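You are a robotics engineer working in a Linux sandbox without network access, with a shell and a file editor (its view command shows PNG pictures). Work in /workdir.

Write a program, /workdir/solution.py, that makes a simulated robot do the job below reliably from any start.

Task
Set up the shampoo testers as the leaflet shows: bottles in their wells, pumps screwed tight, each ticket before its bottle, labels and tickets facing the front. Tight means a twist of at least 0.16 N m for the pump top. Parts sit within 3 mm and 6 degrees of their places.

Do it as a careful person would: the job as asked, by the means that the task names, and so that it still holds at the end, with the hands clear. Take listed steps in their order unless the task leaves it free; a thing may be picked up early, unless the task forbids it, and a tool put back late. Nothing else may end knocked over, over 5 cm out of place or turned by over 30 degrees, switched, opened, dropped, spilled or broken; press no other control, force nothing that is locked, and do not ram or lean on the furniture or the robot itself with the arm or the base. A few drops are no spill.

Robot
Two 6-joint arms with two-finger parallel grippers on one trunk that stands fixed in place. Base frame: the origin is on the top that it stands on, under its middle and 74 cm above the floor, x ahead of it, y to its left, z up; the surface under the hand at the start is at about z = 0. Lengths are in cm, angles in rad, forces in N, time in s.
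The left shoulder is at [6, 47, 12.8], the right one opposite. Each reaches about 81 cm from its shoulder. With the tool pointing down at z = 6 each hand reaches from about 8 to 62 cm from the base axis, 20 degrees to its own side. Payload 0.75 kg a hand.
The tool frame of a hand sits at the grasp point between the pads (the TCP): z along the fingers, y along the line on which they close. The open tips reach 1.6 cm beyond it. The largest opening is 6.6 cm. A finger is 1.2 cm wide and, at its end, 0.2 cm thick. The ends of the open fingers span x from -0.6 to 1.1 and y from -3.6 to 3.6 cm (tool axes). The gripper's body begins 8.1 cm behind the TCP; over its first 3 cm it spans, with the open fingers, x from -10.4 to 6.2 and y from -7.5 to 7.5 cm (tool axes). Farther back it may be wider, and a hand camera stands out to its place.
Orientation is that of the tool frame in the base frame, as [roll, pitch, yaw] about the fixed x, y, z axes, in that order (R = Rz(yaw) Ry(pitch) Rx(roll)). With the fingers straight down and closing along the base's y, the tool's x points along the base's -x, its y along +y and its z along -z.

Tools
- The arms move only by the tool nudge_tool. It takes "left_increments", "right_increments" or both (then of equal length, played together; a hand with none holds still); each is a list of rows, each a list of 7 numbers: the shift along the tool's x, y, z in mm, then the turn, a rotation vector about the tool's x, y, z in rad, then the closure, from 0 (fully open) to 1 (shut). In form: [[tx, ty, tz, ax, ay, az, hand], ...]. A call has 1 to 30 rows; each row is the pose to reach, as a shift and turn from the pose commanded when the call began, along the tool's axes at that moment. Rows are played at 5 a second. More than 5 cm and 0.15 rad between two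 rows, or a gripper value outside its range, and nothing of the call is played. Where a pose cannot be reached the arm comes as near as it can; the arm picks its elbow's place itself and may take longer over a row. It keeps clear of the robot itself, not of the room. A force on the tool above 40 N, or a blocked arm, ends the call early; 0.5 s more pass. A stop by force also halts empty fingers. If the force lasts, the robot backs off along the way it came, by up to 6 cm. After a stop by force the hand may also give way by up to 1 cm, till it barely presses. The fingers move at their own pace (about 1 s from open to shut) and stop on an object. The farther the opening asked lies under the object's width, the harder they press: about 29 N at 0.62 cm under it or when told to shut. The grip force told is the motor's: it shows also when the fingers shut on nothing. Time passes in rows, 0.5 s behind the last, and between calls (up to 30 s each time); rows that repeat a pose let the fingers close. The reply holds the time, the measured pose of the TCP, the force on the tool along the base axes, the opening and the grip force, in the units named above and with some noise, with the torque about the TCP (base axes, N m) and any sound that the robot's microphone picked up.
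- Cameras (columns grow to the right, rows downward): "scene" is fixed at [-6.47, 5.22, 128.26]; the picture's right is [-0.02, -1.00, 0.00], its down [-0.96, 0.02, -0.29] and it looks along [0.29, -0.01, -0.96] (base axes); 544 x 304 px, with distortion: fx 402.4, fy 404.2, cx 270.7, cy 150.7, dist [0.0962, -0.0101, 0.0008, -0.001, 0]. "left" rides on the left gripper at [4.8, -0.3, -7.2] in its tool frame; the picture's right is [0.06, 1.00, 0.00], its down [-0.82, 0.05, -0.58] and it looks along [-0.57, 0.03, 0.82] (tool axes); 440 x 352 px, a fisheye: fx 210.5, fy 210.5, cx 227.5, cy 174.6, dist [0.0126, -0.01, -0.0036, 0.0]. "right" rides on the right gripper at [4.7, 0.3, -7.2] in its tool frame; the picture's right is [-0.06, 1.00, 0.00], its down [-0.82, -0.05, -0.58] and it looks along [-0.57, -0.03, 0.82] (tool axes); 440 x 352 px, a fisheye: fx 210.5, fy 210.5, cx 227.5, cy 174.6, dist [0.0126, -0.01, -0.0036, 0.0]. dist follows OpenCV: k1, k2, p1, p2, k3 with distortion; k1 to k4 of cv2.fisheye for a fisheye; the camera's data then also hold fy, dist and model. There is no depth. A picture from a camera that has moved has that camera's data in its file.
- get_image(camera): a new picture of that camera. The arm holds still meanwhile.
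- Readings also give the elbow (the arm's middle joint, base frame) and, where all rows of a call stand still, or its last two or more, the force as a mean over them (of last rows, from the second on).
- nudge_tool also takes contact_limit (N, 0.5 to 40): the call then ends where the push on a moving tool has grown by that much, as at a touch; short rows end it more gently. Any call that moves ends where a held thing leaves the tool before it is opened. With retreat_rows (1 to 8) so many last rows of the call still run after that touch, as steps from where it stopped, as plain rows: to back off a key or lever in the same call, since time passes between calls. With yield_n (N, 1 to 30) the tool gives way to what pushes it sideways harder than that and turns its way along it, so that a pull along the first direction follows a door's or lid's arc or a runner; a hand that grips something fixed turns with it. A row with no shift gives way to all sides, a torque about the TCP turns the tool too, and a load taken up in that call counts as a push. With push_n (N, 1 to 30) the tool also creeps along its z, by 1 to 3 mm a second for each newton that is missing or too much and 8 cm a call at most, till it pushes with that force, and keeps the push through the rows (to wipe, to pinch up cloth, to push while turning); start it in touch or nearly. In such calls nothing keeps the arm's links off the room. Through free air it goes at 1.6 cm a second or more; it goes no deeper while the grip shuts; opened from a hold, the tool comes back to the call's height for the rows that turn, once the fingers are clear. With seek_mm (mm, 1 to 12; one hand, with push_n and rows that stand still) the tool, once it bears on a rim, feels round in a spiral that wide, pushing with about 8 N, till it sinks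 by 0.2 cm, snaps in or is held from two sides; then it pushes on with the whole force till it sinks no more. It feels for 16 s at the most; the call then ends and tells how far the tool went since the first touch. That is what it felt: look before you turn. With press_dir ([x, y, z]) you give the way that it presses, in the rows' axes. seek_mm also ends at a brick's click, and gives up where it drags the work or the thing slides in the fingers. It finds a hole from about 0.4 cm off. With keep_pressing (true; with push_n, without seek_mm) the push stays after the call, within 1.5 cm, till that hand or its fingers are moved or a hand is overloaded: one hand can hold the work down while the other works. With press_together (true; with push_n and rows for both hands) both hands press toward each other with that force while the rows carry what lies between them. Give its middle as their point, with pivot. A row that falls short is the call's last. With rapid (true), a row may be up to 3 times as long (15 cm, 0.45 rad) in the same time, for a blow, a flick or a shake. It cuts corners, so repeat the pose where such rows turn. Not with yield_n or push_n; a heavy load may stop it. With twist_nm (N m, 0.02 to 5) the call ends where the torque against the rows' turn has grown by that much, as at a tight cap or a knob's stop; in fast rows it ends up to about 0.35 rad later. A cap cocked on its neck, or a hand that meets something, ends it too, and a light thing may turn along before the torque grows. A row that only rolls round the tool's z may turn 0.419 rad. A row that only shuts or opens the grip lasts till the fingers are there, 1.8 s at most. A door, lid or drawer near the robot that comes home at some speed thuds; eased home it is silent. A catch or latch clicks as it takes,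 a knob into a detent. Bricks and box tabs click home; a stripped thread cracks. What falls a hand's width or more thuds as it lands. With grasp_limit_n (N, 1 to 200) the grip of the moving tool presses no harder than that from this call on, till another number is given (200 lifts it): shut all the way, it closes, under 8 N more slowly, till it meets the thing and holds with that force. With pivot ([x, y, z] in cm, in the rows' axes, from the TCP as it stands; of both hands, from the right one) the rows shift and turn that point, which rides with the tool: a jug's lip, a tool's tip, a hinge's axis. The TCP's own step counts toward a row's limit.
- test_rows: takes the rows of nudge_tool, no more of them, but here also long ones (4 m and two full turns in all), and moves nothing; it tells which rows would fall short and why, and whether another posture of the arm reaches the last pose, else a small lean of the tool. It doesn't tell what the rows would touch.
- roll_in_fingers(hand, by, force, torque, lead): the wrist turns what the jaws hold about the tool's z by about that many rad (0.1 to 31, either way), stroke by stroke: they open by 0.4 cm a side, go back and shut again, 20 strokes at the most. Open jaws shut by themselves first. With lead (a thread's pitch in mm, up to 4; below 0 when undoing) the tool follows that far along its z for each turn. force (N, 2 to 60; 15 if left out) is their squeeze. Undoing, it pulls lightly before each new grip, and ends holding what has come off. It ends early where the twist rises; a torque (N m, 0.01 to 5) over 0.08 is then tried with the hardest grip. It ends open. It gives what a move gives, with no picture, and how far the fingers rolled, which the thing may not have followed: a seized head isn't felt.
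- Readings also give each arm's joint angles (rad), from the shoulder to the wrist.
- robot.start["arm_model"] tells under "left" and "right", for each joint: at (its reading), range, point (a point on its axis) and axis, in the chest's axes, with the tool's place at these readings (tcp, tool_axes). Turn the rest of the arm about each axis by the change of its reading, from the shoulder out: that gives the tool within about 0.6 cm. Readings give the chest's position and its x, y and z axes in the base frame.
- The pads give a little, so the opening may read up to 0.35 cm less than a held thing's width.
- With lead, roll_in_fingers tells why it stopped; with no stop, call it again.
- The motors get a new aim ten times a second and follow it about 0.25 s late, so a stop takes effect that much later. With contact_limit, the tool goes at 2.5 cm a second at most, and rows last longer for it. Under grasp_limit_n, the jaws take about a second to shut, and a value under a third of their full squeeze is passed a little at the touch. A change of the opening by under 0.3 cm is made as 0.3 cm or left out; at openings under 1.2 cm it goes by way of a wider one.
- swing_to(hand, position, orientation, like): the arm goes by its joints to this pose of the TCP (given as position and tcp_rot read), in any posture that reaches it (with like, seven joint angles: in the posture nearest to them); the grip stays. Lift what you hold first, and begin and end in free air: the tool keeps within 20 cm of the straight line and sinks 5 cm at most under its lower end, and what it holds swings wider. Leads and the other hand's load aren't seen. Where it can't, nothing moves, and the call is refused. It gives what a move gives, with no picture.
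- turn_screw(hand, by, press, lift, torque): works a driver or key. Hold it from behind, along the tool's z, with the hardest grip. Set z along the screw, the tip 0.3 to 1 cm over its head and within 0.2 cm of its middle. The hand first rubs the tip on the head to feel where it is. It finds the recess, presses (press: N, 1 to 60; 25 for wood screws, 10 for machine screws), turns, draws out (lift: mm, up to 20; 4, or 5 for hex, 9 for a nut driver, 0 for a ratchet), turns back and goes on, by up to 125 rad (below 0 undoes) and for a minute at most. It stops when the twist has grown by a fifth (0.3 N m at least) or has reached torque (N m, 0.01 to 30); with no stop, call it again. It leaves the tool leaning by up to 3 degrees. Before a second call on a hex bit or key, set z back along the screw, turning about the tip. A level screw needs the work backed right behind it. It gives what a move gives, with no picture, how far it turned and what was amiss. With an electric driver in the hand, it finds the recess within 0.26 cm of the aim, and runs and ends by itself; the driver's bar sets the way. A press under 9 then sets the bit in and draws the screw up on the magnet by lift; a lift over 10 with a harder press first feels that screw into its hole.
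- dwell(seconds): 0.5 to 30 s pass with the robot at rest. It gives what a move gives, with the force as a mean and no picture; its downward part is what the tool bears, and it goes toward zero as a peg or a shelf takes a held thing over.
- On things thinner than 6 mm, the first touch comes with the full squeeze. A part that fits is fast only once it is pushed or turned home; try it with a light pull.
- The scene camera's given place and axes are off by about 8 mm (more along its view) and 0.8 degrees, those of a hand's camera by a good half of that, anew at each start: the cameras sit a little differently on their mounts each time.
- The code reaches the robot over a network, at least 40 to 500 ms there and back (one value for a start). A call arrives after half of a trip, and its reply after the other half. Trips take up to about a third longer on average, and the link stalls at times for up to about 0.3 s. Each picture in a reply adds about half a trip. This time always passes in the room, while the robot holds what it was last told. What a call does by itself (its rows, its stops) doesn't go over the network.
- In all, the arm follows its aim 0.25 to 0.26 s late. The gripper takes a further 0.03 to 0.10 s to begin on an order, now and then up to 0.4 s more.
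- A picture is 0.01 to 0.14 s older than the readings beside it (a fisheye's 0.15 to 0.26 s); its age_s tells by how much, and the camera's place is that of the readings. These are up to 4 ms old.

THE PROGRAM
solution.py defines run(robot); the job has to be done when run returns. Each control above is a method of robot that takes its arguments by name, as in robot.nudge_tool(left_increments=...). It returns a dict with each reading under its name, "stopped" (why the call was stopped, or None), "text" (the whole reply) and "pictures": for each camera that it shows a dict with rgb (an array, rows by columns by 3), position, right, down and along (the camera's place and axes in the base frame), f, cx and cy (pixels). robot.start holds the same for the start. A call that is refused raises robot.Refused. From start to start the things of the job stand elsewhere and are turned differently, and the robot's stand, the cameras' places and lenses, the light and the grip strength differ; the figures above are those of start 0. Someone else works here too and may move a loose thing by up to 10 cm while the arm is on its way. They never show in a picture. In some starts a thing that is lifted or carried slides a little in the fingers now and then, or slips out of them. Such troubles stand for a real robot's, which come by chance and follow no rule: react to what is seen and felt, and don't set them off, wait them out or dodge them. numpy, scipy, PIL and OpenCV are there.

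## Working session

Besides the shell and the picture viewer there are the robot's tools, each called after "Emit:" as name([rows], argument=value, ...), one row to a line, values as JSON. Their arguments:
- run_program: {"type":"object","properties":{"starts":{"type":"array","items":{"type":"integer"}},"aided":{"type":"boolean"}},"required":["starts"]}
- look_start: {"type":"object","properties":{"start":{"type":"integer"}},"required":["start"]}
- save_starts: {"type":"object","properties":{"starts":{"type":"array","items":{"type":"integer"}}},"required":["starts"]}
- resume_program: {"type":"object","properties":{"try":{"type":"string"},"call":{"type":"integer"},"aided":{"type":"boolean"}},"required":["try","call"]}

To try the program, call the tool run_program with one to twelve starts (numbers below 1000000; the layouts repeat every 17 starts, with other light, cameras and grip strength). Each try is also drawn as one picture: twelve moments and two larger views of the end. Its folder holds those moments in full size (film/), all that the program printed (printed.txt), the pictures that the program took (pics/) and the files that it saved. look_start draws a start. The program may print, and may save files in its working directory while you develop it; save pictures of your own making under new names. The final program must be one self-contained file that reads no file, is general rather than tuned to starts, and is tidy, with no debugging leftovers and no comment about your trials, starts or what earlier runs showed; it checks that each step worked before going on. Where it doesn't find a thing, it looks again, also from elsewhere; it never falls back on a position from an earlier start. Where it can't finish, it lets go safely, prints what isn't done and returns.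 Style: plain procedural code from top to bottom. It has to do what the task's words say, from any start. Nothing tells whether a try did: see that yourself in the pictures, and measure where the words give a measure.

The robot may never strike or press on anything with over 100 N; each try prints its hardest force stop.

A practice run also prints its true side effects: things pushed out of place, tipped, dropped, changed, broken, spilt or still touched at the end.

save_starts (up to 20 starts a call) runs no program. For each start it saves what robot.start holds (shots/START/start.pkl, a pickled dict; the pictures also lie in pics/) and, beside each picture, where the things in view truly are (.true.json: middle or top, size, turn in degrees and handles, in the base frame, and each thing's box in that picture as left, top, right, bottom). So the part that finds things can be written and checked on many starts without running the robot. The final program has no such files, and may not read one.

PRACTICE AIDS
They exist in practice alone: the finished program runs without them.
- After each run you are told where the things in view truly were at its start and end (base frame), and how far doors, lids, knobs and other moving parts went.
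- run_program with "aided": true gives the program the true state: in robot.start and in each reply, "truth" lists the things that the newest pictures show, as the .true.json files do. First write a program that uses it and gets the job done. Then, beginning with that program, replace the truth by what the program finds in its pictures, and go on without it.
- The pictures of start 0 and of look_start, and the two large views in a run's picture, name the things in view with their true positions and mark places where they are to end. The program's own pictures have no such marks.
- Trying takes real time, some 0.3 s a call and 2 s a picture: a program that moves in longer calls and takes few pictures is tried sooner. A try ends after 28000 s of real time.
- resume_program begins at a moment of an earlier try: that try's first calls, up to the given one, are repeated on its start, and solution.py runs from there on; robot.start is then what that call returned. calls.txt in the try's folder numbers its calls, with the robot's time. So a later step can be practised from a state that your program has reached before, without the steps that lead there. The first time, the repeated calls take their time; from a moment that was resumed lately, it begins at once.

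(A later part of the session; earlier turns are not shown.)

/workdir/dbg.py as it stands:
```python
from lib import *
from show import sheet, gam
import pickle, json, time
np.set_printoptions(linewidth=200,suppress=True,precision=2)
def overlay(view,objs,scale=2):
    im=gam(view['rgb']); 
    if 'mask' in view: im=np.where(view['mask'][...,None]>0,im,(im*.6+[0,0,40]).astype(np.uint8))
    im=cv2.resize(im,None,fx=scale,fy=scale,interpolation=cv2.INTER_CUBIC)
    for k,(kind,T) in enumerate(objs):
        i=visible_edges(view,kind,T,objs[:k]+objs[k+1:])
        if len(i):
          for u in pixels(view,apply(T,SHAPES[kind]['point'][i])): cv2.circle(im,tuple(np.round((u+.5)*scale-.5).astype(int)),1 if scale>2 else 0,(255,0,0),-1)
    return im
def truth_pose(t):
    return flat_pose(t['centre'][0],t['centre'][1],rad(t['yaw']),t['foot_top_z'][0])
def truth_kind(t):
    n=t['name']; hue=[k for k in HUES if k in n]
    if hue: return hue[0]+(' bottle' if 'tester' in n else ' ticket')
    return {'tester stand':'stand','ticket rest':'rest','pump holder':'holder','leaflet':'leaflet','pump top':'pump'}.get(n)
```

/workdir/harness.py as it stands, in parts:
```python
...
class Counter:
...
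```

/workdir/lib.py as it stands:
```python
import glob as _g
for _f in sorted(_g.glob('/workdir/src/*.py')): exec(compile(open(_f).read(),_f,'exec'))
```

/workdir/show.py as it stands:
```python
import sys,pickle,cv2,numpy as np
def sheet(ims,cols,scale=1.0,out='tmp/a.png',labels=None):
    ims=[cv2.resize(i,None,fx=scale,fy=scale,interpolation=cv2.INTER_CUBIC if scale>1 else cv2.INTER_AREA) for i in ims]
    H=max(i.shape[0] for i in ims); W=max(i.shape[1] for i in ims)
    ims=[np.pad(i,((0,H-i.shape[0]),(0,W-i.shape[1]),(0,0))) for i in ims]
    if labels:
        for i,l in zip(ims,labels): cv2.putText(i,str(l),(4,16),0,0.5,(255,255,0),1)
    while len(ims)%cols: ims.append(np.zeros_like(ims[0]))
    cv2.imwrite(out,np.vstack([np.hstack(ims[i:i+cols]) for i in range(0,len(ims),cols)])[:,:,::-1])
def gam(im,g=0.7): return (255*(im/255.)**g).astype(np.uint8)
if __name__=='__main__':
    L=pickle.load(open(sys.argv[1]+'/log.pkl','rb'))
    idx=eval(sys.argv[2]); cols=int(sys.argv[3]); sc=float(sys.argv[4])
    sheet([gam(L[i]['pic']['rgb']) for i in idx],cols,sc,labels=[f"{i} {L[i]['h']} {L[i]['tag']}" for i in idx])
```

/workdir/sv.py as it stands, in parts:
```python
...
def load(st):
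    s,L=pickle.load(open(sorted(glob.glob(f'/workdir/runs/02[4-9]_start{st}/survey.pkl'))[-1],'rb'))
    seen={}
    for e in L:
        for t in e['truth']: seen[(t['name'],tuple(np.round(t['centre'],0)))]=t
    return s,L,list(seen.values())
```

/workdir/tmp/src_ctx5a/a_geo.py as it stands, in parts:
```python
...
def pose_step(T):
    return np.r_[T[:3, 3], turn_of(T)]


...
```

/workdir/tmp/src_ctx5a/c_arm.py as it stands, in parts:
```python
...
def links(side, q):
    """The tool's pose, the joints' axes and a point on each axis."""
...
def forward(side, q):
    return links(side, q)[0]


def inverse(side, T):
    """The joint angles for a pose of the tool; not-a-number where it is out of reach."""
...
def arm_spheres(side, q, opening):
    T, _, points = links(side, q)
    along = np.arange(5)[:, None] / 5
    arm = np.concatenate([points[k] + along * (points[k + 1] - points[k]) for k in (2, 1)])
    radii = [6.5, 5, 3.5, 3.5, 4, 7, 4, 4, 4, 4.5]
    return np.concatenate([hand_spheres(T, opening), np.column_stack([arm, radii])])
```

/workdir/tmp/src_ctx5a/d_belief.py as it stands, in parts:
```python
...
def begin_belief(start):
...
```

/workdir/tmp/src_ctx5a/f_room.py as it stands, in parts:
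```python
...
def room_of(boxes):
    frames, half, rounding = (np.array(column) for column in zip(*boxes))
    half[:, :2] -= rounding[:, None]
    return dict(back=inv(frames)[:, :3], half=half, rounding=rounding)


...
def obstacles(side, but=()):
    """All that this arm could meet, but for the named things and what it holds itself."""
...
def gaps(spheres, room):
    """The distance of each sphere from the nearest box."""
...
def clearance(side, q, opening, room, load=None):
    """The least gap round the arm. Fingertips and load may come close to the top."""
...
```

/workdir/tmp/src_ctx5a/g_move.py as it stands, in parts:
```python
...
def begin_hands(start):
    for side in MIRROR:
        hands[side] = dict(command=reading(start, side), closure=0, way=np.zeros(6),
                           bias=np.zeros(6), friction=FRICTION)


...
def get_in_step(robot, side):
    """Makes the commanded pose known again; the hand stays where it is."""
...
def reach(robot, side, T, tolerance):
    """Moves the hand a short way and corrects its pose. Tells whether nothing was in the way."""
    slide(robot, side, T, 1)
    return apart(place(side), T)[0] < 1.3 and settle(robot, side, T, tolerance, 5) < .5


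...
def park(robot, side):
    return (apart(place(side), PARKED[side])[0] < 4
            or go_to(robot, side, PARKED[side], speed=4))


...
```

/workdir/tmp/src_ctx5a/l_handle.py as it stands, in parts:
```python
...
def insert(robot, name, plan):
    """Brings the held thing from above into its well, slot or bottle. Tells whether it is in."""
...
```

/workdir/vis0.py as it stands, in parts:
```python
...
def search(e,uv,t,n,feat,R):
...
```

```bash
cd /workdir && python - <<'E'
from lib import *
import pickle
np.set_printoptions(linewidth=220,suppress=True,precision=2)
M=pickle.load(open('runs/036_start37/moves.pkl','rb'))
for e in M:
    if 474<=e['n']<=480 or 596<=e['n']<=632:
        s=e['side']; print(e['n'],s,e['who'][1:3],len(e['cmd']),'cmd',e['cmd'][-1],'dev',(e['after']-e['cmd'][-1]-e['sag'])*1000//1,'F',e['F'])
E
grep -n "^ *60[3-5]\|^ *59[7-9]" runs/036_start37/calls.txt | cut -c1-250; ls runs/036_start37 | head -5;
```

```text
474 right ['go_to', 'go_'] 42 cmd [ 1.85 -0.61  2.8  -0.76  0.8  -1.18] dev [-12.  -1.  -9.   3.   4.   0.] F [0.1, 0.3, 0.7]
478 right ['slide', 'reach'] 8 cmd [ 1.7  -0.48  2.82 -0.85  0.61 -1.15] dev [ 14.   9.  -7. -19.   8.  27.] F [-0.8, 0.1, 2.4]
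479 right ['settle_', 'reach'] 3 cmd [ 1.71 -0.5   2.81 -0.86  0.62 -1.12] dev [ -4.  15.   0. -14.  -6.  11.] F [0.3, 1.6, -0.5]
596 right ['go_to', 'go_'] 30 cmd [ 1.79 -0.67  2.82 -0.73  0.75 -1.32] dev [-12.   2.  -5.  -4.  -6.   9.] F [-0.1, 0.6, 2.0]
599 right ['slide', 'reach'] 8 cmd [ 1.66 -0.52  2.85 -0.86  0.57 -1.23] dev [ 104. -120.  -20.   96.  160.  -53.] F [-0.9, 0.8, 1.9]
600 right ['slide', 'pick_up'] 5 cmd [ 1.79 -0.69  2.81 -0.72  0.76 -1.32] dev [116. -74. -22.  27. 167.  23.] F [1.2, 0.5, -2.6]
601 right ['pick_up', 'g'] 2 cmd [ 1.79 -0.69  2.81 -0.72  0.76 -1.32] dev [118. -81. -27.  35. 169.  15.] F [0.9, 0.4, -0.9]
602 right ['go_to', 'go_'] 6 cmd [ 1.77 -0.67  2.82 -0.72  0.75 -1.34] dev [121. -86. -39.  35. 169.  16.] F [-0.5, -0.1, 2.0]
606 right ['slide', 'reach'] 12 cmd [ 1.65 -0.52  2.85 -0.85  0.56 -1.25] dev [ 68. -71. -15.  52.  97. -30.] F [-1.5, 0.5, 1.7]
607 right ['settle_', 'reach'] 3 cmd [ 1.66 -0.52  2.83 -0.83  0.58 -1.28] dev [ 55. -69.  -2.  56.  86. -23.] F [-0.8, 1.9, -3.2]
608 right ['settle_', 'reach'] 3 cmd [ 1.65 -0.52  2.83 -0.82  0.57 -1.3 ] dev [ 63. -68.  -6.  54.  96. -15.] F [-0.8, -0.3, -2.0]
609 right ['settle_', 'reach'] 3 cmd [ 1.65 -0.51  2.83 -0.82  0.57 -1.31] dev [ 65. -68.  -5.  56.  95. -18.] F [-2.7, 0.2, -1.7]
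610 right ['settle_', 'reach'] 3 cmd [ 1.64 -0.51  2.84 -0.82  0.56 -1.32] dev [ 67. -74. -18.  55.  95. -15.] F [-1.8, 1.2, 0.5]
611 right ['settle_', 'reach'] 3 cmd [ 1.64 -0.5   2.85 -0.82  0.56 -1.32] dev [ 72. -79. -23.  55.  99. -12.] F [-1.3, 1.7, 0.3]
612 right ['slide', 'pick_up'] 6 cmd [ 1.77 -0.69  2.81 -0.72  0.75 -1.32] dev [ 70. -51. -22.  14. 100.   6.] F [-0.2, -0.6, -2.0]
613 right ['pick_up', 'g'] 2 cmd [ 1.77 -0.69  2.81 -0.72  0.75 -1.32] dev [ 69. -55. -26.  17.  99.   2.] F [-0.5, 0.5, -1.5]
614 right ['go_to', 'go_'] 5 cmd [ 1.76 -0.66  2.82 -0.71  0.75 -1.35] dev [ 77. -60. -36.  14. 106.  21.] F [-1.7, 0.9, 1.4]
618 right ['slide', 'reach'] 10 cmd [ 1.65 -0.51  2.85 -0.84  0.56 -1.26] dev [  96. -102.  -32.   89.  152.  -59.] F [-0.9, 0.4, 1.9]
619 right ['slide', 'pick_up'] 5 cmd [ 1.77 -0.7   2.8  -0.7   0.76 -1.35] dev [100. -60. -27.  20. 151.  22.] F [1.1, -0.3, -3.1]
620 right ['pick_up', 'g'] 2 cmd [ 1.77 -0.7   2.8  -0.7   0.76 -1.35] dev [ 98. -61. -32.  21. 149.  20.] F [0.8, 0.3, -1.8]
621 right ['go_to', 'go_'] 6 cmd [ 1.75 -0.66  2.82 -0.7   0.75 -1.36] dev [112. -80. -39.  29. 157.  18.] F [-1.8, 1.2, 1.5]
625 right ['slide', 'reach'] 11 cmd [ 1.65 -0.51  2.85 -0.83  0.56 -1.27] dev [ 120. -125.  -32.  106.  188.  -68.] F [-0.7, 0.4, 2.1]
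626 right ['slide', 'pick_up'] 5 cmd [ 1.75 -0.7   2.8  -0.69  0.76 -1.36] dev [130. -70. -34.  20. 186.  26.] F [0.4, -0.6, -2.2]
627 right ['pick_up', 'g'] 2 cmd [ 1.75 -0.7   2.8  -0.69  0.76 -1.36] dev [130. -72. -37.  21. 184.  24.] F [-0.3, 1.2, -0.6]
628 right ['go_to', 'go_'] 6 cmd [ 1.75 -0.66  2.82 -0.7   0.75 -1.36] dev [156. -92. -45.  32. 203.  40.] F [-2.1, 0.5, 1.2]
632 right ['slide', 'reach'] 12 cmd [ 1.64 -0.51  2.85 -0.83  0.56 -1.27] dev [ 121. -119.  -34.  105.  189.  -63.] F [-1.2, 0.3, 3.1]
597:597 1241.7 s nudge_tool
598:598 1243.0 s dwell
599:599 1243.2 s get_image
603:603 1259.3 s nudge_tool
604:604 1260.3 s swing_to
605:605 1261.5 s dwell
calls.txt
cp_107.pkl
cp_137.pkl
cp_177.pkl
cp_223.pkl
```

```bash
cd /workdir && cat > solution.py <<'E'
import sys; sys.path.insert(0,'/workdir')
import lib, pickle, time
from lib import *
def run(robot):
    begin_belief(robot.start); begin_hands(robot.start); belief['clutter']=UNSEEN_ROOM
    for side in MIRROR: get_in_step(robot,side); park(robot,side)
    print(robot.start['arm_model']['right'])
    rng=np.random.default_rng(1); out=[]; side='right'; t0=time.time()
    q0=inverse(side,hands[side]['command']); room=room_of(ROBOT_BOXES); room['arm']=obstacles.__globals__['arm_spheres']('left',inverse('left',PARKED['left']),6.6)[-14:]
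    first=[np.array([1.66,-.52,2.85,-.86,.57,-1.23]),np.array([1.71,-.5,2.81,-.86,.62,-1.12])]
    while len(out)<700 and time.time()-t0<500:
        q=first.pop(0) if first else rng.uniform(JOINT_LOW,JOINT_HIGH)
        if len(out)>1 and len(out)%2: q[2]=rng.uniform(2.4,2.95)
        T=forward(side,q)
        if not (1<T[2,3]<35 and T[2,2]<.1 and T[0,3]>3 and abs(q[3])<2) or clearance(side,q,4,room)<.2: continue
        path=np.linspace(q0,q,29)[1:]
        steps=[pose_step(inv(hands[side]['command'])@forward(side,p)) for p in path]
        try: r=robot.test_rows(right_increments=[[*(10*s[:3]).tolist(),*s[3:].tolist(),0] for s in steps]); text=r['text']
        except robot.Refused as e: text='REFUSED '+str(e)
        out.append((q,text))
        if len(out)<6: print(q.round(2),text[:500])
    pickle.dump((q0,out),open('/workdir/tmp/reach.pkl','wb')); print(len(out),time.time()-t0)
    print('\n'*1500)
E
```

```text
(no output)
```

Emit:
run_program(starts=[0], aided=true)

```text
start 0: the program ran to its end; ended at 105 s after 704 calls; force stops 0; side effects: none; picture: runs/037_start0/film.png
truly, at the start (base frame, cm): tester stand middle [40.1, -0.7, 1.7], turned -93.0 degrees; wild fig tester middle [33.3, 19.0, 5.3], turned -68.0 degrees; wild fig ticket middle [28.6, 0.0, 3.1], turned -93.0 degrees; olive leaf tester middle [46.2, 30.6, 5.3], turned -146.0 degrees; olive leaf ticket middle [28.2, -7.5, 3.1], turned -93.0 degrees; almond tester middle [23.0, 23.1, 5.3], turned 61.0 degrees; almond ticket middle [29.1, 7.4, 3.1], turned -93.0 degrees; pump top middle [23.0, 3.6, 1.3], turned -50.0 degrees; pump top middle [22.6, -19.7, 1.3], turned -175.0 degrees; pump top middle [29.2, -15.6, 0.8], turned 51.0 degrees; ticket rest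 middle [28.6, 0.0, 1.1], turned -93.0 degrees; pump holder middle [39.7, -24.2, 4.9], turned -93.0 degrees; leaflet middle [61.2, 10.6, 13.3], turned -92.0 degrees; lane divider middle [36.5, 42.0, 5.9], turned 0.0 degrees; divider rest middle [36.5, 42.0, 1.5], turned 0.0 degrees
truly, at the end (base frame, cm): tester stand middle [40.1, -0.7, 1.7], turned -93.0 degrees; wild fig tester middle [33.3, 19.0, 5.3], turned -68.0 degrees; wild fig ticket middle [28.6, 0.0, 3.1], turned -93.0 degrees; olive leaf tester middle [46.2, 30.6, 5.3], turned -146.0 degrees; olive leaf ticket middle [28.2, -7.5, 3.1], turned -93.0 degrees; almond tester middle [23.0, 23.1, 5.3], turned 61.0 degrees; almond ticket middle [29.1, 7.4, 3.1], turned -93.0 degrees; pump top middle [23.0, 3.6, 1.3], turned -50.0 degrees; pump top middle [22.6, -19.7, 1.3], turned -175.0 degrees; pump top middle [29.2, -15.6, 0.8], turned 51.0 degrees; new bud box middle [28.0, 53.2, 3.8], turned 86.0 degrees; lane divider middle [36.5, 42.0, 5.9], turned 0.0 degrees; new bud box middle [36.8, 53.2, 3.8], turned -93.0 degrees; divider rest middle [36.5, 42.0, 1.5], turned 0.0 degrees; new bud box middle [45.6, 53.2, 3.8], turned -82.0 degrees; pump holder middle [39.7, -24.2, 4.9], turned -93.0 degrees
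0.6349, 0.0], [0.6293, 0.7658, 0.1325], [-0.7727, 0.6348, 0.0009], [-0.014, -0.0157, -0.9998]], 'slides': [False, False, False, False, False, False, False], 'tcp': [31.48, -15.98, 12.61], 'tool_axes': [[-0.9999, -0.0064, 0.0133], [-0.0066, 0.9999, -0.0156], [-0.0132, -0.0156, -0.9998]]}
[ 1.66 -0.52  2.85 -0.86  0.57 -1.23] right hand would fall short: row 26, 27, 28 (row 26: joint 6 at its end (1 is at the shoulder); short by 0.4 cm and 0.96 rad; no clear posture reaches the last pose from here; it does with the tool turned by [-0.07, -0.209, -0.14] rad about the base axes)
[ 1.71 -0.5   2.81 -0.86  0.62 -1.12] right hand would fall short: row 26, 27, 28 (row 26: joint 6 at its end (1 is at the shoulder); short by 0.5 cm and 1.065 rad; another posture of the arm reaches the last pose)
[ 0.06  0.57  1.16 -0.26  0.47 -0.54] every row is in reach
[-0.35 -0.88  2.93 -1.21  1.13  2.69] every row is in reach
[-0.63  0.11  2.38  0.62  1.94 -2.58] every row is in reach
700 122.2381386756897
```

```bash
cd /workdir && grep -v '^$' runs/037_start0/printed.txt | cut -c1-1500
```

```text
{'at': [0.88296, 0.16581, 0.0, 1.27217, 0.00087, 1.72456, 0.87581], 'range': [[-3.05433, 3.05433], [-1.81514, 1.22173], [0.0, 0.0], [0.03491, 3.10669], [-3.05433, 3.05433], [-1.8326, 2.19911], [-3.05433, 3.05433]], 'point': [[6.0, -47.0, -4.8], [6.0, -47.0, 0.0], [6.0, -47.0, 0.0], [12.87, -38.64, 28.61], [25.46, -23.32, 31.26], [31.75, -15.66, 32.58], [31.6, -15.83, 22.11]], 'axis': [[0.0, 0.0, 1.0], [-0.7726, 0.6349, 0.0], [0.0, 0.0, 0.0], [-0.7726, 0.6349, 0.0], [0.6293, 0.7658, 0.1325], [-0.7727, 0.6348, 0.0009], [-0.014, -0.0157, -0.9998]], 'slides': [False, False, False, False, False, False, False], 'tcp': [31.48, -15.98, 12.61], 'tool_axes': [[-0.9999, -0.0064, 0.0133], [-0.0066, 0.9999, -0.0156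], [-0.0132, -0.0156, -0.9998]]}
[ 1.66 -0.52  2.85 -0.86  0.57 -1.23] right hand would fall short: row 26, 27, 28 (row 26: joint 6 at its end (1 is at the shoulder); short by 0.4 cm and 0.96 rad; no clear posture reaches the last pose from here; it does with the tool turned by [-0.07, -0.209, -0.14] rad about the base axes)
[ 1.71 -0.5   2.81 -0.86  0.62 -1.12] right hand would fall short: row 26, 27, 28 (row 26: joint 6 at its end (1 is at the shoulder); short by 0.5 cm and 1.065 rad; another posture of the arm reaches the last pose)
[ 0.06  0.57  1.16 -0.26  0.47 -0.54] every row is in reach
[-0.35 -0.88  2.93 -1.21  1.13  2.69] every row is in reach
[-0.63  0.11  2.38  0.62  1.94 -2.58] every row is in reach
700 122.2381386756897
```

```bash
cd /workdir && python - <<'E'
from lib import *
import pickle,re,collections
np.set_printoptions(linewidth=220,suppress=True,precision=2)
q0,out=pickle.load(open('tmp/reach.pkl','rb'))
print(q0)
C=collections.Counter()
for q,t in out:
    m=re.search(r'\(row \d+: ([^;]*);',t); why=m.group(1) if m else t[:40]; C[why]+=1
print(C)
n=0
for q,t in out:
    if 'short' in t and n<45:
        n+=1; print(q,forward('right',q)[:3,3].round(),re.sub(r'\(1 is at the shoulder\)|right hand would fall short: |of the arm reaches the last pose','',t)[:120])
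E
```

```text
[ 0.14 -0.72  2.03 -0.    1.83  0.14]
Counter({'every row is in reach': 552, "the arm would meet the robot's body": 76, 'joint 6 at its end (1 is at the shoulder)': 56, "the arm can't take that pose from this posture": 10, 'the arm is stretched': 3, 'joint 4 at its end (1 is at the shoulder)': 2, 'joint 5 at its end (1 is at the shoulder)': 1})
[ 1.66 -0.52  2.85 -0.86  0.57 -1.23] [ 12. -27.   4.] row 26, 27, 28 (row 26: joint 6 at its end ; short by 0.4 cm and 0.96 rad; no clear posture reaches the last pose from h
[ 1.71 -0.5   2.81 -0.86  0.62 -1.12] [ 12. -26.   5.] row 26, 27, 28 (row 26: joint 6 at its end ; short by 0.5 cm and 1.065 rad; another posture )
[ 0.28 -0.63  2.88 -1.81  1.37 -2.58] [ 27. -61.  23.] row 25, 26, 27, 28 (row 25: the arm can't take that pose from this posture; short by 0.1 cm and 0.768 rad; another postu
[ 1.06 -0.05  2.48 -1.66  0.42 -0.6 ] [ 31. -19.   7.] row 28 (row 28: the arm can't take that pose from this posture; short by 0.3 cm and 0.681 rad; another posture )
[ 1.35 -0.48  2.63 -0.16  1.86 -2.03] [  9. -46.  13.] row 21, 22, 23, 24, 25, 26, 27, 28 (row 21: the arm would meet the robot's body; short by 0.7 cm and 0.14 rad; no clear 
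[ 1.21 -1.    2.82 -0.64  0.66 -2.6 ] [ 20. -31.  13.] row 22, 23, 24, 25, 26, 27, 28 (row 22: joint 6 at its end ; short by 0.2 cm and 0.524 rad; no clear posture reaches the
[ 0.42 -0.    2.68 -1.55  1.15 -2.25] [ 34. -54.   9.] row 24, 25, 26, 27, 28 (row 24: joint 6 at its end ; short by 0.2 cm and 1.117 rad; another posture )
[-0.88  0.51  1.   -0.92  1.31  2.79] [  30. -100.   27.] row 25 (row 25: the arm is stretched; short by 1.5 cm and 3.543 rad; another posture )
[ 1.17 -0.72  2.6  -0.51  0.5  -2.74] [ 21. -23.  17.] row 22, 23, 24, 25, 26, 27, 28 (row 22: joint 6 at its end ; short by 0.2 cm and 0.541 rad; another posture )
[ 1.89 -0.83  2.9  -1.09  0.72 -0.92] [ 11. -26.  11.] row 26, 27, 28 (row 26: joint 6 at its end ; short by 0.4 cm and 0.698 rad; another posture )
[-0.56 -0.47  2.84 -0.68  1.13  0.98] [  7. -61.   5.] row 25, 26, 27, 28 (row 25: the arm would meet the robot's body; short by 0.4 cm and 0.017 rad; no clear posture reaches
[ 0.08 -0.4   2.81 -0.99  1.09 -0.83] [ 20. -61.   7.] row 28 (row 28: the arm would meet the robot's body; short by 0.8 cm and 0.087 rad; no clear posture reaches the last po
[ 1.2  -1.58  2.83 -1.04  1.61  2.39] [ 22. -53.  18.] row 28 (row 28: the arm would meet the robot's body; short by 0.6 cm and 0.07 rad; another posture )
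[ 1.14 -1.13  2.89  0.42  0.45 -2.67] [ 12. -26.  15.] row 25, 26, 27, 28 (row 25: joint 6 at its end ; short by 0.2 cm and 0.297 rad; another posture )
[ 1.78 -0.49  2.57 -1.92  0.31 -0.36] [  4. -12.  20.] row 25, 26, 27 (row 25: the arm can't take that pose from this posture; short by 0.2 cm and 0.384 rad; another posture )
[ 0.69 -1.57  2.46 -0.78  1.08 -1.9 ] [ 20. -51.  34.] row 28 (row 28: the arm would meet the robot's body; short by 0.3 cm and 0.087 rad; no clear posture reaches the last po
[ 2.01 -0.69  2.55 -1.77  1.14 -0.68] [ 12. -18.  32.] row 27, 28 (row 27: joint 6 at its end ; short by 0.4 cm and 0.681 rad; another posture )
[-0.49  0.12  2.5   0.64  2.09  2.72] [ 18. -41.  18.] row 26, 27, 28 (row 26: the arm would meet the robot's body; short by 0.1 cm and 1.885 rad; another posture )
[ 0.04 -1.12  2.77 -1.46  0.44 -2.76] [ 30. -54.  27.] row 25, 26, 27, 28 (row 25: the arm can't take that pose from this posture; short by 0.0 cm and 0.244 rad; another postu
[ 1.65 -1.24  2.71 -0.25  1.98 -0.74] [ 11. -49.  13.] row 18, 19, 20, 21, 22, 23, 24, 25, 26, 27, 28 (row 18: the arm would meet the robot's body; short by 0.5 cm and 0.052 r
[-0.1  -1.58  2.77 -1.38  1.49  0.77] [  5. -67.  27.] row 27, 28 (row 27: the arm would meet the robot's body; short by 0.4 cm and 0.035 rad; no clear posture reaches the las
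[ 0.7  -1.37  2.56 -0.39  1.87  2.19] [ 11. -52.  17.] row 24, 25, 26, 27, 28 (row 24: the arm would meet the robot's body; short by 0.6 cm and 0.052 rad; another posture )
[-0.16 -1.3   2.9  -0.84  1.63 -0.76] [  5. -62.  12.] row 21, 22, 23, 24, 25, 26, 27, 28 (row 21: the arm would meet the robot's body; short by 0.6 cm and 0.035 rad; no clear
[ 1.93 -1.53  2.64 -0.53  1.92  2.74] [ 15. -45.  16.] row 22, 23, 24, 25, 26, 27, 28 (row 22: the arm would meet the robot's body; short by 0.5 cm and 0.035 rad; another post
[ 1.16  0.8   0.85 -1.27  0.4  -2.71] [42. 18. 24.] row 21 (row 21: the arm is stretched; short by 3.1 cm and 5.306 rad; another posture )
[ 0.24 -0.74  2.76 -0.01  1.86 -2.2 ] [  4. -48.  11.] row 17, 18, 19, 20, 21, 22, 23, 24, 25, 26, 27, 28 (row 17: the arm would meet the robot's body; short by 0.7 cm and 0.0
[ 1.33 -0.82  2.64 -0.72  1.55 -2.46] [ 21. -42.  16.] row 23, 24, 25, 26, 27, 28 (row 23: joint 6 at its end ; short by 0.2 cm and 1.012 rad; another posture )
[-0.22 -0.29  2.52 -0.24  1.69 -0.93] [ 12. -53.  11.] row 27, 28 (row 27: the arm would meet the robot's body; short by 0.6 cm and 0.035 rad; no clear posture reaches the las
[ 1.34  0.15  2.65 -0.62  1.82  1.69] [ 18. -46.  13.] row 23, 24, 25, 26, 27, 28 (row 23: the arm would meet the robot's body; short by 0.2 cm and 0.087 rad; no clear posture
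[ 2.02 -1.13  2.48 -1.13  1.93 -2.57] [ 21. -40.  28.] row 21, 22, 23, 24, 25, 26, 27, 28 (row 21: joint 6 at its end ; short by 0.2 cm and 0.733 rad; another posture )
[-0.82 -0.57  2.69  1.37  1.86  2.78] [ 25. -40.  25.] row 24, 25, 26, 27, 28 (row 24: joint 6 at its end ; short by 0.2 cm and 0.698 rad; another posture )
[ 0.89 -0.67  2.44 -1.08  1.24 -2.73] [ 32. -42.  24.] row 24, 25, 26, 27, 28 (row 24: joint 6 at its end ; short by 0.3 cm and 0.611 rad; another posture )
[-0.28  0.19  2.44  1.98  1.    2.67] [ 46. -42.   9.] row 22, 23, 24, 25, 26, 27, 28 (row 22: joint 6 at its end ; short by 0.4 cm and 1.047 rad; another posture )
[ 1.17 -0.31  2.47 -0.82  0.73 -1.61] [ 26. -24.  10.] row 27, 28 (row 27: joint 6 at its end ; short by 0.4 cm and 0.96 rad; another posture )
[-0.68 -0.55  2.16  0.67  1.55  2.5 ] [ 29. -50.  25.] row 28 (row 28: joint 6 at its end ; short by 0.2 cm and 0.628 rad; another posture )
[-0.38 -1.25  2.93  0.5   1.87 -1.95] [  5. -37.   9.] row 16, 17, 18, 19, 20, 21, 22, 23, 24, 25, 26, 27, 28 (row 16: the arm would meet the robot's body; short by 0.7 cm and
[ 1.99 -1.18  2.9  -0.99  0.91 -2.48] [ 12. -28.  15.] row 19, 20, 21, 22, 23, 24, 25, 26, 27, 28 (row 19: joint 6 at its end ; short by 0.2 cm and 0.663 rad; no clear posture
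[ 0.81 -0.87  2.9  -1.56  1.36 -2.76] [ 28. -52.  21.] row 23, 24, 25, 26, 27, 28 (row 23: joint 6 at its end ; short by 0.1 cm and 0.559 rad; another posture )
[ 0.44 -1.38  2.91  0.06  1.08 -2.62] [ 16. -41.   8.] row 25, 26, 27, 28 (row 25: the arm would meet the robot's body; short by 0.8 cm and 0.122 rad; no clear posture reaches
[ 1.2  -0.83  2.91 -0.36  0.25 -2.05] [ 16. -26.   9.] row 25, 26, 27, 28 (row 25: joint 6 at its end ; short by 0.1 cm and 0.419 rad; another posture )
[-0.16 -1.59  2.73  0.61  1.87 -0.89] [  6. -36.  14.] row 27, 28 (row 27: the arm would meet the robot's body; short by 0.7 cm and 0.035 rad; no clear posture reaches the las
[ 1.27 -0.01  1.96  0.82  0.45 -2.58] [14.  1. 19.] row 28 (row 28: joint 6 at its end ; short by 0.2 cm and 0.576 rad; another posture )
[ 1.6  -1.57  2.82 -0.56  1.33  2.21] [ 16. -39.  14.] row 26, 27, 28 (row 26: the arm would meet the robot's body; short by 0.3 cm and 0.035 rad; no clear posture reaches the
[-0.92 -0.47  2.68  1.59  1.03  1.34] [ 34. -56.  19.] row 28 (row 28: the arm can't take that pose from this posture; short by 0.3 cm and 0.838 rad; another posture )
[ 1.97 -0.12  2.56 -0.28  1.27  2.46] [  6. -34.   4.] row 24, 25, 26, 27, 28 (row 24: the arm would meet the robot's body; short by 0.7 cm and 0.017 rad; no clear posture rea
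```

```bash
cd /workdir && python - <<'E'
from lib import *
import pickle,re,collections
np.set_printoptions(linewidth=220,suppress=True,precision=2)
q0,out=pickle.load(open('tmp/reach.pkl','rb'))
free=[];bad=[]
for q,t in out:
    path=np.linspace(q0,q,29)[1:]
    if 'every row' in t: free.append(q)
    elif "robot's body" in t:
        r=int(re.search(r'\(row (\d+)',t).group(1)); bad.append(path[r-1]); free.append(path[r-2])
bad.append(np.array([1.66,-.52,2.85,-.86,.57,-1.23])); free.append(np.array([1.71,-.5,2.81,-.86,.62,-1.12]))
def parts(q):
    T,_,P=links('right',q); H=arm_spheres('right',q,6.6); hand=H[:-10]; 
    s=np.linspace(0,1,11)[:,None]; up=P[1]+s*(P[2]-P[1])
    du=norm(hand[:,None,:3]-up,axis=2)-hand[:,3:]
    k=np.unravel_index(du.argmin(),du.shape)
    g=gaps(hand,room_of(ROBOT_BOXES))
    return du.min(),k[0]-32,k[1],g.min(),g.argmin()-32
B=np.array([parts(q) for q in bad]); F=np.array([parts(q) for q in free])
for b,q in sorted(zip(B.tolist(),bad))[-32:]: print(np.array(b),q)
print('free',np.sort(F[:,0])[:30])
for th in (5,6,7,8,9): print(th,(B[:,0]>th).sum(),(F[:,0]<th).sum())
E
```

```text
[  6.36  -8.     0.     1.4  -16.  ] [-0.73 -0.3   2.5   0.17  1.7   0.01]
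[  6.4  -19.     2.     5.71  -8.  ] [-0.16 -1.02  2.54  0.29  1.85 -1.06]
[ 6.68 19.    1.    3.52  6.  ] [-0.15 -0.32  2.91 -1.19  1.8   0.37]
[6.76 0.   0.   2.73 7.  ] [-0.55 -0.92  2.92 -1.04  1.08  2.77]
[  6.99  14.     0.     3.1  -22.  ] [-0.49 -0.5   2.75 -0.61  1.2   0.89]
[ 7.07 20.    1.    3.39 18.  ] [-0.93 -0.57  2.92 -1.18  0.34 -0.95]
[ 7.27 20.    1.    1.56 19.  ] [ 0.23  0.15  2.91  1.29  1.54 -2.  ]
[  7.6   18.     5.     6.12 -19.  ] [-0.45  0.06  2.47  0.6   2.07  2.54]
[ 7.67 13.    1.    2.6  14.  ] [ 0.28 -0.19  2.81  0.97  1.39 -2.05]
[ 7.72 20.    1.    3.76  6.  ] [ 0.97 -0.4   2.89 -1.48  0.41 -0.33]
[  7.96  -3.     2.     3.86 -20.  ] [ 1.13 -0.01  2.54 -0.51  1.82  1.42]
[  8.01  13.     0.     2.84 -24.  ] [ 1.02 -0.63  2.72  0.28  1.01 -1.21]
[  8.08  13.     0.     9.86 -20.  ] [ 0.12 -1.58  2.69 -0.36  1.17 -0.36]
[ 8.2   0.    3.   12.11 18.  ] [-0.47 -1.55  2.66  1.23  2.08  0.93]
[  8.22  18.     1.     2.96 -16.  ] [-0.35 -0.4   2.58 -0.27  1.41 -2.15]
[ 8.38  6.    0.    2.23 18.  ] [ 0.08 -0.4   2.81 -0.99  1.09 -0.83]
[  8.7   18.     0.    11.78 -28.  ] [ 1.41 -1.45  2.59 -0.47  1.3  -1.85]
[ 8.93 20.    1.    3.48 18.  ] [ 1.66 -0.52  2.85 -0.86  0.57 -1.23]
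[ 9.47  7.    0.    3.4  -8.  ] [-0.49 -0.64  2.72  0.48  1.08  0.04]
[10.06  6.    0.    1.14 18.  ] [-0.82 -0.11  2.73 -0.93  1.03 -0.89]
[ 10.33 -11.     0.     3.37 -14.  ] [ 1.7  -0.21  2.48 -0.24  1.35  2.13]
[ 11.14 -24.     0.     2.79  -8.  ] [-0.52  0.22  2.27  0.01  1.67 -1.29]
[ 11.17 -19.     0.     4.38 -22.  ] [-0.83 -0.05  2.43  0.38  1.48 -1.86]
[11.6  20.    2.   14.78 14.  ] [-0.09 -1.55  2.75 -1.33  1.5   0.75]
[ 11.65 -20.     0.     4.33 -24.  ] [ 0.3  -0.1   2.38  0.23  1.47 -1.74]
[11.66 14.    2.    4.7  -8.  ] [ 0.43 -0.07  2.4   0.4   1.66 -0.41]
[11.98 18.    0.   16.58 18.  ] [ 0.69 -1.57  2.46 -0.78  1.08 -1.9 ]
[12.52 20.    2.   16.72  7.  ] [ 1.15 -1.58  2.71  0.8   0.48  0.6 ]
[12.87 18.    1.   14.87 18.  ] [ 0.68 -1.56  2.61 -0.32  0.76  2.53]
[13.38 20.    2.   17.26 13.  ] [ 0.2  -1.56  2.67 -1.18  0.98  0.11]
[13.97 20.    2.   18.07  0.  ] [-0.23 -1.55  2.65  1.64  1.68  0.73]
[16.13  7.    1.   20.14 -3.  ] [ 1.54 -1.58  2.44 -0.17  1.02  0.98]
free [1.93 2.08 2.74 3.73 3.81 3.95 4.03 4.07 4.08 4.12 4.15 4.18 4.23 4.23 4.44 4.57 4.61 4.61 4.69 4.77 4.8  4.84 4.91 4.92 4.96 5.01 5.09 5.1  5.1  5.12]
5 51 25
6 36 52
7 27 88
8 21 120
9 14 161
```

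```bash
cd /workdir && for s in 35 37 38 39 40 41 42; do echo "== $s"; grep -v '^$' runs/036_start$s/printed.txt | grep -E 'lose|STOP|TEXT|-> False|-> None|failed|~[1-9]\.|let_go|feel_in' | grep -v 'lower 0' | cut -c1-150 | head -14; done
```

```text
== 35
  95   231    lower 1.7 -> False 2.76 Fz 13.7
 110   250    lower 1.7 -> False 2.78 Fz 13.8
 110   250    feel_in left
 252   485    STOP nudge_tool stopped in row 11 (right hand): the held thing left the tool; the commanded pose is now the measured one
 263   500   put_down -> False 
 263   500   let_go right 4.60
 265   503    lose pump 1 -> None 
 279   530   find pump 1 -> False 
 292   557   find pump 1 -> False 
 333   650   find pump 1 -> False (6s)
 333   650  put_in_place -> False 
== 37
 332   661    look#53 stand:47/56! pump 2:58/115~1.4,14 
 491   985    let_go right 4.10
 493   988     lose pump 3 -> None 
 494   991   pick_up -> False 
 533  1075    let_go right 4.10
 535  1078     lose pump 3 -> None 
 536  1081   pick_up -> False 
 571  1165    let_go right 4.10
 573  1167     lose pump 3 -> None 
 574  1170   pick_up -> False 
 601  1246   pick_up -> False 
 613  1273   pick_up -> False 
 620  1292   pick_up -> False 
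 627  1311   pick_up -> False 
== 38
  44    92   find olive ticket -> False 
 121   294   study -> False 
 121   294   lose pump 3 -> None 
 489   990   find pump 3 -> False 
 504  1020    look#80 stand:96/61 pump 3:57/74~2.9,11 
 507  1026    look#81 stand:90/61 pump 3:85/23~1.0,1 
== 39
  83   209    look#9 stand:97/116 fig bott:75/82~1.5,1 
== 40
  75   193   study -> False 
  75   193   lose pump 1 -> None 
 263   516    look#47 pump 1:61/102~1.6,10 
 263   516    go_to failed right [37.66 18.28 22.68] q [nan nan nan nan nan nan]
 263   516   put_down -> False 
 292   559    look#53 pump 1:57/101~1.5,9 
 292   559    go_to failed right [37.66 18.4  22.54] q [nan nan nan nan nan nan]
 292   559   put_down -> False 
 319   599    look#59 pump 1:59/99~1.4,7 
 322   607    look#60 pump 1:71/86~1.1,5 fig bott:0/0! est[-9.25 1.34 21.37 yaw-74 tilt4] 
 337   630    lower 3.4 -> False 7.86 Fz 18.8
 340   635    look#62 pump 1:75/73~1.0,11 fig bott:0/0! est[-9.26 1.21 21.07 yaw-85 tilt9] 
 505   982   pick_up -> False 
== 41
 639  1375    let_go left 1.70
 641  1378     lose almond ticket -> None 
 642  1381   pick_up -> False 
 669  1438    let_go left 1.70
 671  1441     lose almond ticket -> None 
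 672  1443   pick_up -> False 
 701  1501    let_go left 1.70
 703  1504     lose almond ticket -> None 
 704  1506   pick_up -> False 
 729  1555    let_go left 1.70
 731  1558     lose almond ticket -> None 
 732  1560   pick_up -> False 
== 42
 188   371    let_go right 4.60
 190   374     lose pump 1 -> None 
 191   376   pick_up -> False 
 402   799    look#69 stand:70/54 pump 2:46/83~1.5,10 
 535  1048   plan_move pump 3 -> None (7s)
 535  1048  put_in_place -> False 
```

```bash
cd /workdir && f(){ grep -v '^$' runs/036_start$1/printed.txt | awk -v a=$2 -v b=$3 '$1>=a && $1<=b' | cut -c1-165; echo; }; f 35 75 122; f 39 78 90; f 40 250 345; f 41 625 645; f 42 175 191
```

```text
  79   208    look#8 stand:96/175 fig bott:78/79 
  82   212    look#9 stand:90/146 fig bott:70/85 
  87   219    look#10 stand:89/161 fig bott:54/66~0.9,6 
  87   219   put_down fig bottle <left tilt15 w4.3 c0.1 final>
  90   225    look#11 fig bott:48/66 stand:89/270 est[-9.41 1.77 4.33 yaw-0 tilt0] true[-9.26 1.45 foot3.7 yaw-1 tilt6]
  93   228    look#12 fig bott:46/66 stand:89/277 est[-9.61 1.77 4.06 yaw-0 tilt0] true[-9.36 1.43 foot3.5 yaw-0 tilt6]
  95   231    lower 1.7 -> False 2.76 Fz 13.7
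  98   234    look#13 fig bott:46/67 stand:88/278 est[-9.54 1.92 4.31 yaw0 tilt0] true[-9.41 1.63 foot3.7 yaw-0 tilt6]
 103   240    look#14 fig bott:47/66 stand:91/273 est[-9.58 1.69 3.95 yaw0 tilt0] true[-9.36 1.43 foot3.4 yaw-1 tilt6]
 110   250    lower 1.7 -> False 2.78 Fz 13.8
 110   250    feel_in left
 116   272    look#15 fig bott:71/65~0.3,2 stand:90/274 est[-9.23 1.71 4.20 yaw-2 tilt2] true[-9.31 1.65 foot3.7 yaw-2 tilt3]

  83   209    look#9 stand:97/116 fig bott:75/82~1.5,1 
  83   209   put_down fig bottle <left tilt0 w4.3 c0.0 final>
  86   213    look#10 fig bott:78/81 stand:95/218 est[-9.53 1.65 4.46 yaw-0 tilt0] true[-9.35 1.72 foot4.3 yaw-0 tilt1]
  90   217    look#11 fig bott:78/81 stand:90/218 est[-9.58 1.83 4.04 yaw-0 tilt0] true[-9.44 1.83 foot3.9 yaw-0 tilt0]

 251   494    look#44 pump 1:64/83~0.5,21 
 251   494   plan_move pump 1 -> <right tilt70 w3.1 c2.3 final> (4s)
 251   494   pick_up pump 1 <right tilt70 w3.1 c2.3 final>
 255   505    look#45 pump 1:71/114 
 258   509    look#46 pump 1:63/104 
 263   516    look#47 pump 1:61/102~1.6,10 
 263   516   put_down pump 1 <right tilt70 w3.1 c2.3 final>
 263   516    go_to failed right [37.66 18.28 22.68] q [nan nan nan nan nan nan]
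 263   516   put_down -> False 
 263   516   put_down pump 1 <right tilt70 w3.1 c2.3 final>
 266   520    look#48 pump 1:57/102 
 271   526    look#49 pump 1:56/103 
 275   532    lower 0 -> True -0.34 Fz 1.2
 280   539    look#50 pump 1:85/106~0.5,1 
 280   539   plan_move pump 1 -> <right tilt70 w3.1 c2.3 final> (4s)
 280   539   pick_up pump 1 <right tilt70 w3.1 c2.3 final>
 284   548    look#51 pump 1:74/115 
 287   551    look#52 pump 1:70/105 
 292   559    look#53 pump 1:57/101~1.5,9 
 292   559   put_down pump 1 <right tilt70 w3.1 c2.3 final>
 292   559    go_to failed right [37.66 18.4  22.54] q [nan nan nan nan nan nan]
 292   559   put_down -> False 
 292   559   put_down pump 1 <right tilt70 w3.1 c2.3 final>
 295   562    look#54 pump 1:60/101 
 298   566    look#55 pump 1:57/101 
 301   571    lower 0 -> True -0.39 Fz 2.2
 306   578    look#56 pump 1:74/107~0.2,4 
 306   578   plan_move pump 1 -> <right tilt70 w3.1 c2.3 final> (3s)
 306   578   pick_up pump 1 <right tilt70 w3.1 c2.3 final>
 310   586    look#57 pump 1:72/115 
 313   590    look#58 pump 1:60/107 
 319   599    look#59 pump 1:59/99~1.4,7 
 319   599   put_down pump 1 <right tilt70 w3.1 c2.3 final>
 322   607    look#60 pump 1:71/86~1.1,5 fig bott:0/0! est[-9.25 1.34 21.37 yaw-74 tilt4] 
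 330   618    look#61 pump 1:69/86~0.0,5 fig bott:0/0! est[-9.57 1.59 20.23 yaw-79 tilt1] 
 337   630    lower 3.4 -> False 7.86 Fz 18.8
 340   635    look#62 pump 1:75/73~1.0,11 fig bott:0/0! est[-9.26 1.21 21.07 yaw-85 tilt9] 

 625  1348    look#104 stand:70/192 olive ti:97/30 est[0.03 -4.65 1.60 yaw-1 tilt0] true[0.04 -4.60 foot1.6 yaw-1 tilt0]
 625  1348  put_in_place almond ticket stand
 625  1348   plan_move almond ticket -> <left tilt25 w0.3 c0.4 final> 
 625  1348   pick_up almond ticket <left tilt25 w0.3 c0.4 final>
 630  1360    look#105 stand:62/87! almond t:86/34 
 633  1364    look#106 stand:43/68! almond t:68/42 
 638  1372    look#107 stand:61/76! almond t:16/44! 
 639  1375    let_go left 1.70
 641  1378     lose almond ticket -> None 
 642  1381   pick_up -> False 
 645  1385   look#108 stand:79/129 

 179   359    look#28 pump 1:74/109~0.1,4 
 182   362    look#29 pump 1:73/117 
 187   369    look#30 pump 1:31/90! 
 188   371    let_go right 4.60
 190   374     lose pump 1 -> None 
 191   376   pick_up -> False 
```

```bash
cd /workdir && cat > multi.py <<'E'
"""multi.py cols scale crop RUN:idx,idx ..."""
from dbg import *
import sys
cols=int(sys.argv[1]); sc=float(sys.argv[2]); crop=eval(sys.argv[3]); ims=[]; labels=[]
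for a in sys.argv[4:]:
    run,idx=a.split(':'); L=pickle.load(open('runs/'+run+'/log.pkl','rb'))
    for i in eval('['+idx+']'):
        e=L[i]; v=dict(e['pic'],pose=e['pose'],mask=np.ones_like(e['mask'])); im=overlay(v,e['objs'],sc)
        if crop: im=im[int(crop[1]*sc):int(crop[3]*sc),int(crop[0]*sc):int(crop[2]*sc)].copy()
        ims.append(im); labels.append(f"{run[-3:]} {i}")
sheet(ims,cols,1,labels=labels)
E
python multi.py 4 1.25 "(100,0,360,300)" 036_start35:9,10,12,15 036_start40:46,47,59,60 036_start41:106,107 036_start42:29,30
```

```text
(no output)
```

View /workdir/tmp/a.png

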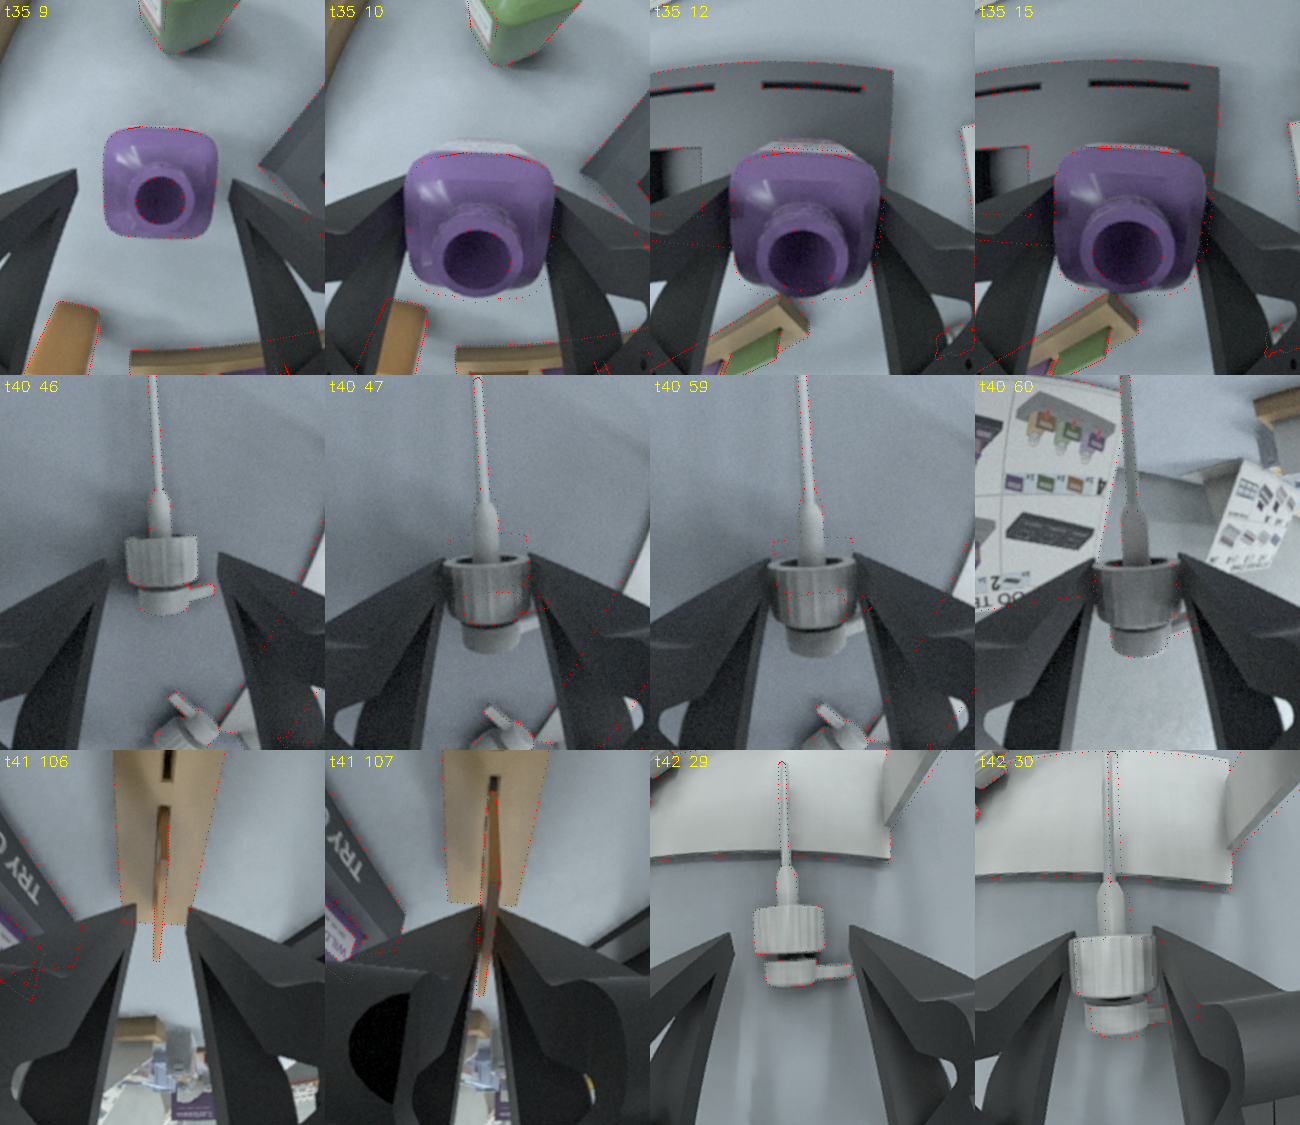

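```bash
cd /workdir && cat t23.py | head -30; cat dbg.py | head -60
```

```text
from harness import *
for cp in ('runs/028_start17/cp_explored.pkl','runs/028_start17/cp_bottles.pkl','runs/029_start17/cp_seated1.pkl'):
    n,a,b,c,extra=pickle.load(open(cp,'rb')); print(cp,{s:(c[s]['bias']*1000).round() for s in c})
L=pickle.load(open('runs/029_start17/log.pkl','rb'))
nodes.update(a); belief.update(b)
def view_of(e):
    fp=lib.free_pixels; lib.free_pixels=lambda v,c:e['mask']; pl=lib.place; lib.place=lambda n:e['pose']
    try: return make_view(e['pic'],e['h'])
    finally: lib.free_pixels=fp; lib.place=pl
if __name__=='__main__':
  for i in (14,15,16,17,18,19):
    v=view_of(L[i]); T=[T for k,T in L[i]['objs'] if 'pump' in k and T[2,3]>7][0]; others=[(k,X) for k,X in L[i]['objs'] if X is not T]
    rolls=np.arange(0,360,15)
    fits=[match([v],'nozzle',T@pose(rz(rad(r))),spread(.06,(.5,.5,6)),others+[('pump axis',T)]) for r in rolls]
    print(i,' '.join(f"{r}:{f['quality']*100:.0f}/{f['amount']:.0f}" for r,f in zip(rolls,fits)))
from lib import *
from show import sheet, gam
import pickle, json, time
np.set_printoptions(linewidth=200,suppress=True,precision=2)
def overlay(view,objs,scale=2):
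    im=gam(view['rgb']); 
    if 'mask' in view: im=np.where(view['mask'][...,None]>0,im,(im*.6+[0,0,40]).astype(np.uint8))
    im=cv2.resize(im,None,fx=scale,fy=scale,interpolation=cv2.INTER_CUBIC)
    for k,(kind,T) in enumerate(objs):
        i=visible_edges(view,kind,T,objs[:k]+objs[k+1:])
        if len(i):
          for u in pixels(view,apply(T,SHAPES[kind]['point'][i])): cv2.circle(im,tuple(np.round((u+.5)*scale-.5).astype(int)),1 if scale>2 else 0,(255,0,0),-1)
    return im
def truth_pose(t):
    return flat_pose(t['centre'][0],t['centre'][1],rad(t['yaw']),t['foot_top_z'][0])
def truth_kind(t):
    n=t['name']; hue=[k for k in HUES if k in n]
    if hue: return hue[0]+(' bottle' if 'tester' in n else ' ticket')
    return {'tester stand':'stand','ticket rest':'rest','pump holder':'holder','leaflet':'leaflet','pump top':'pump'}.get(n)
```

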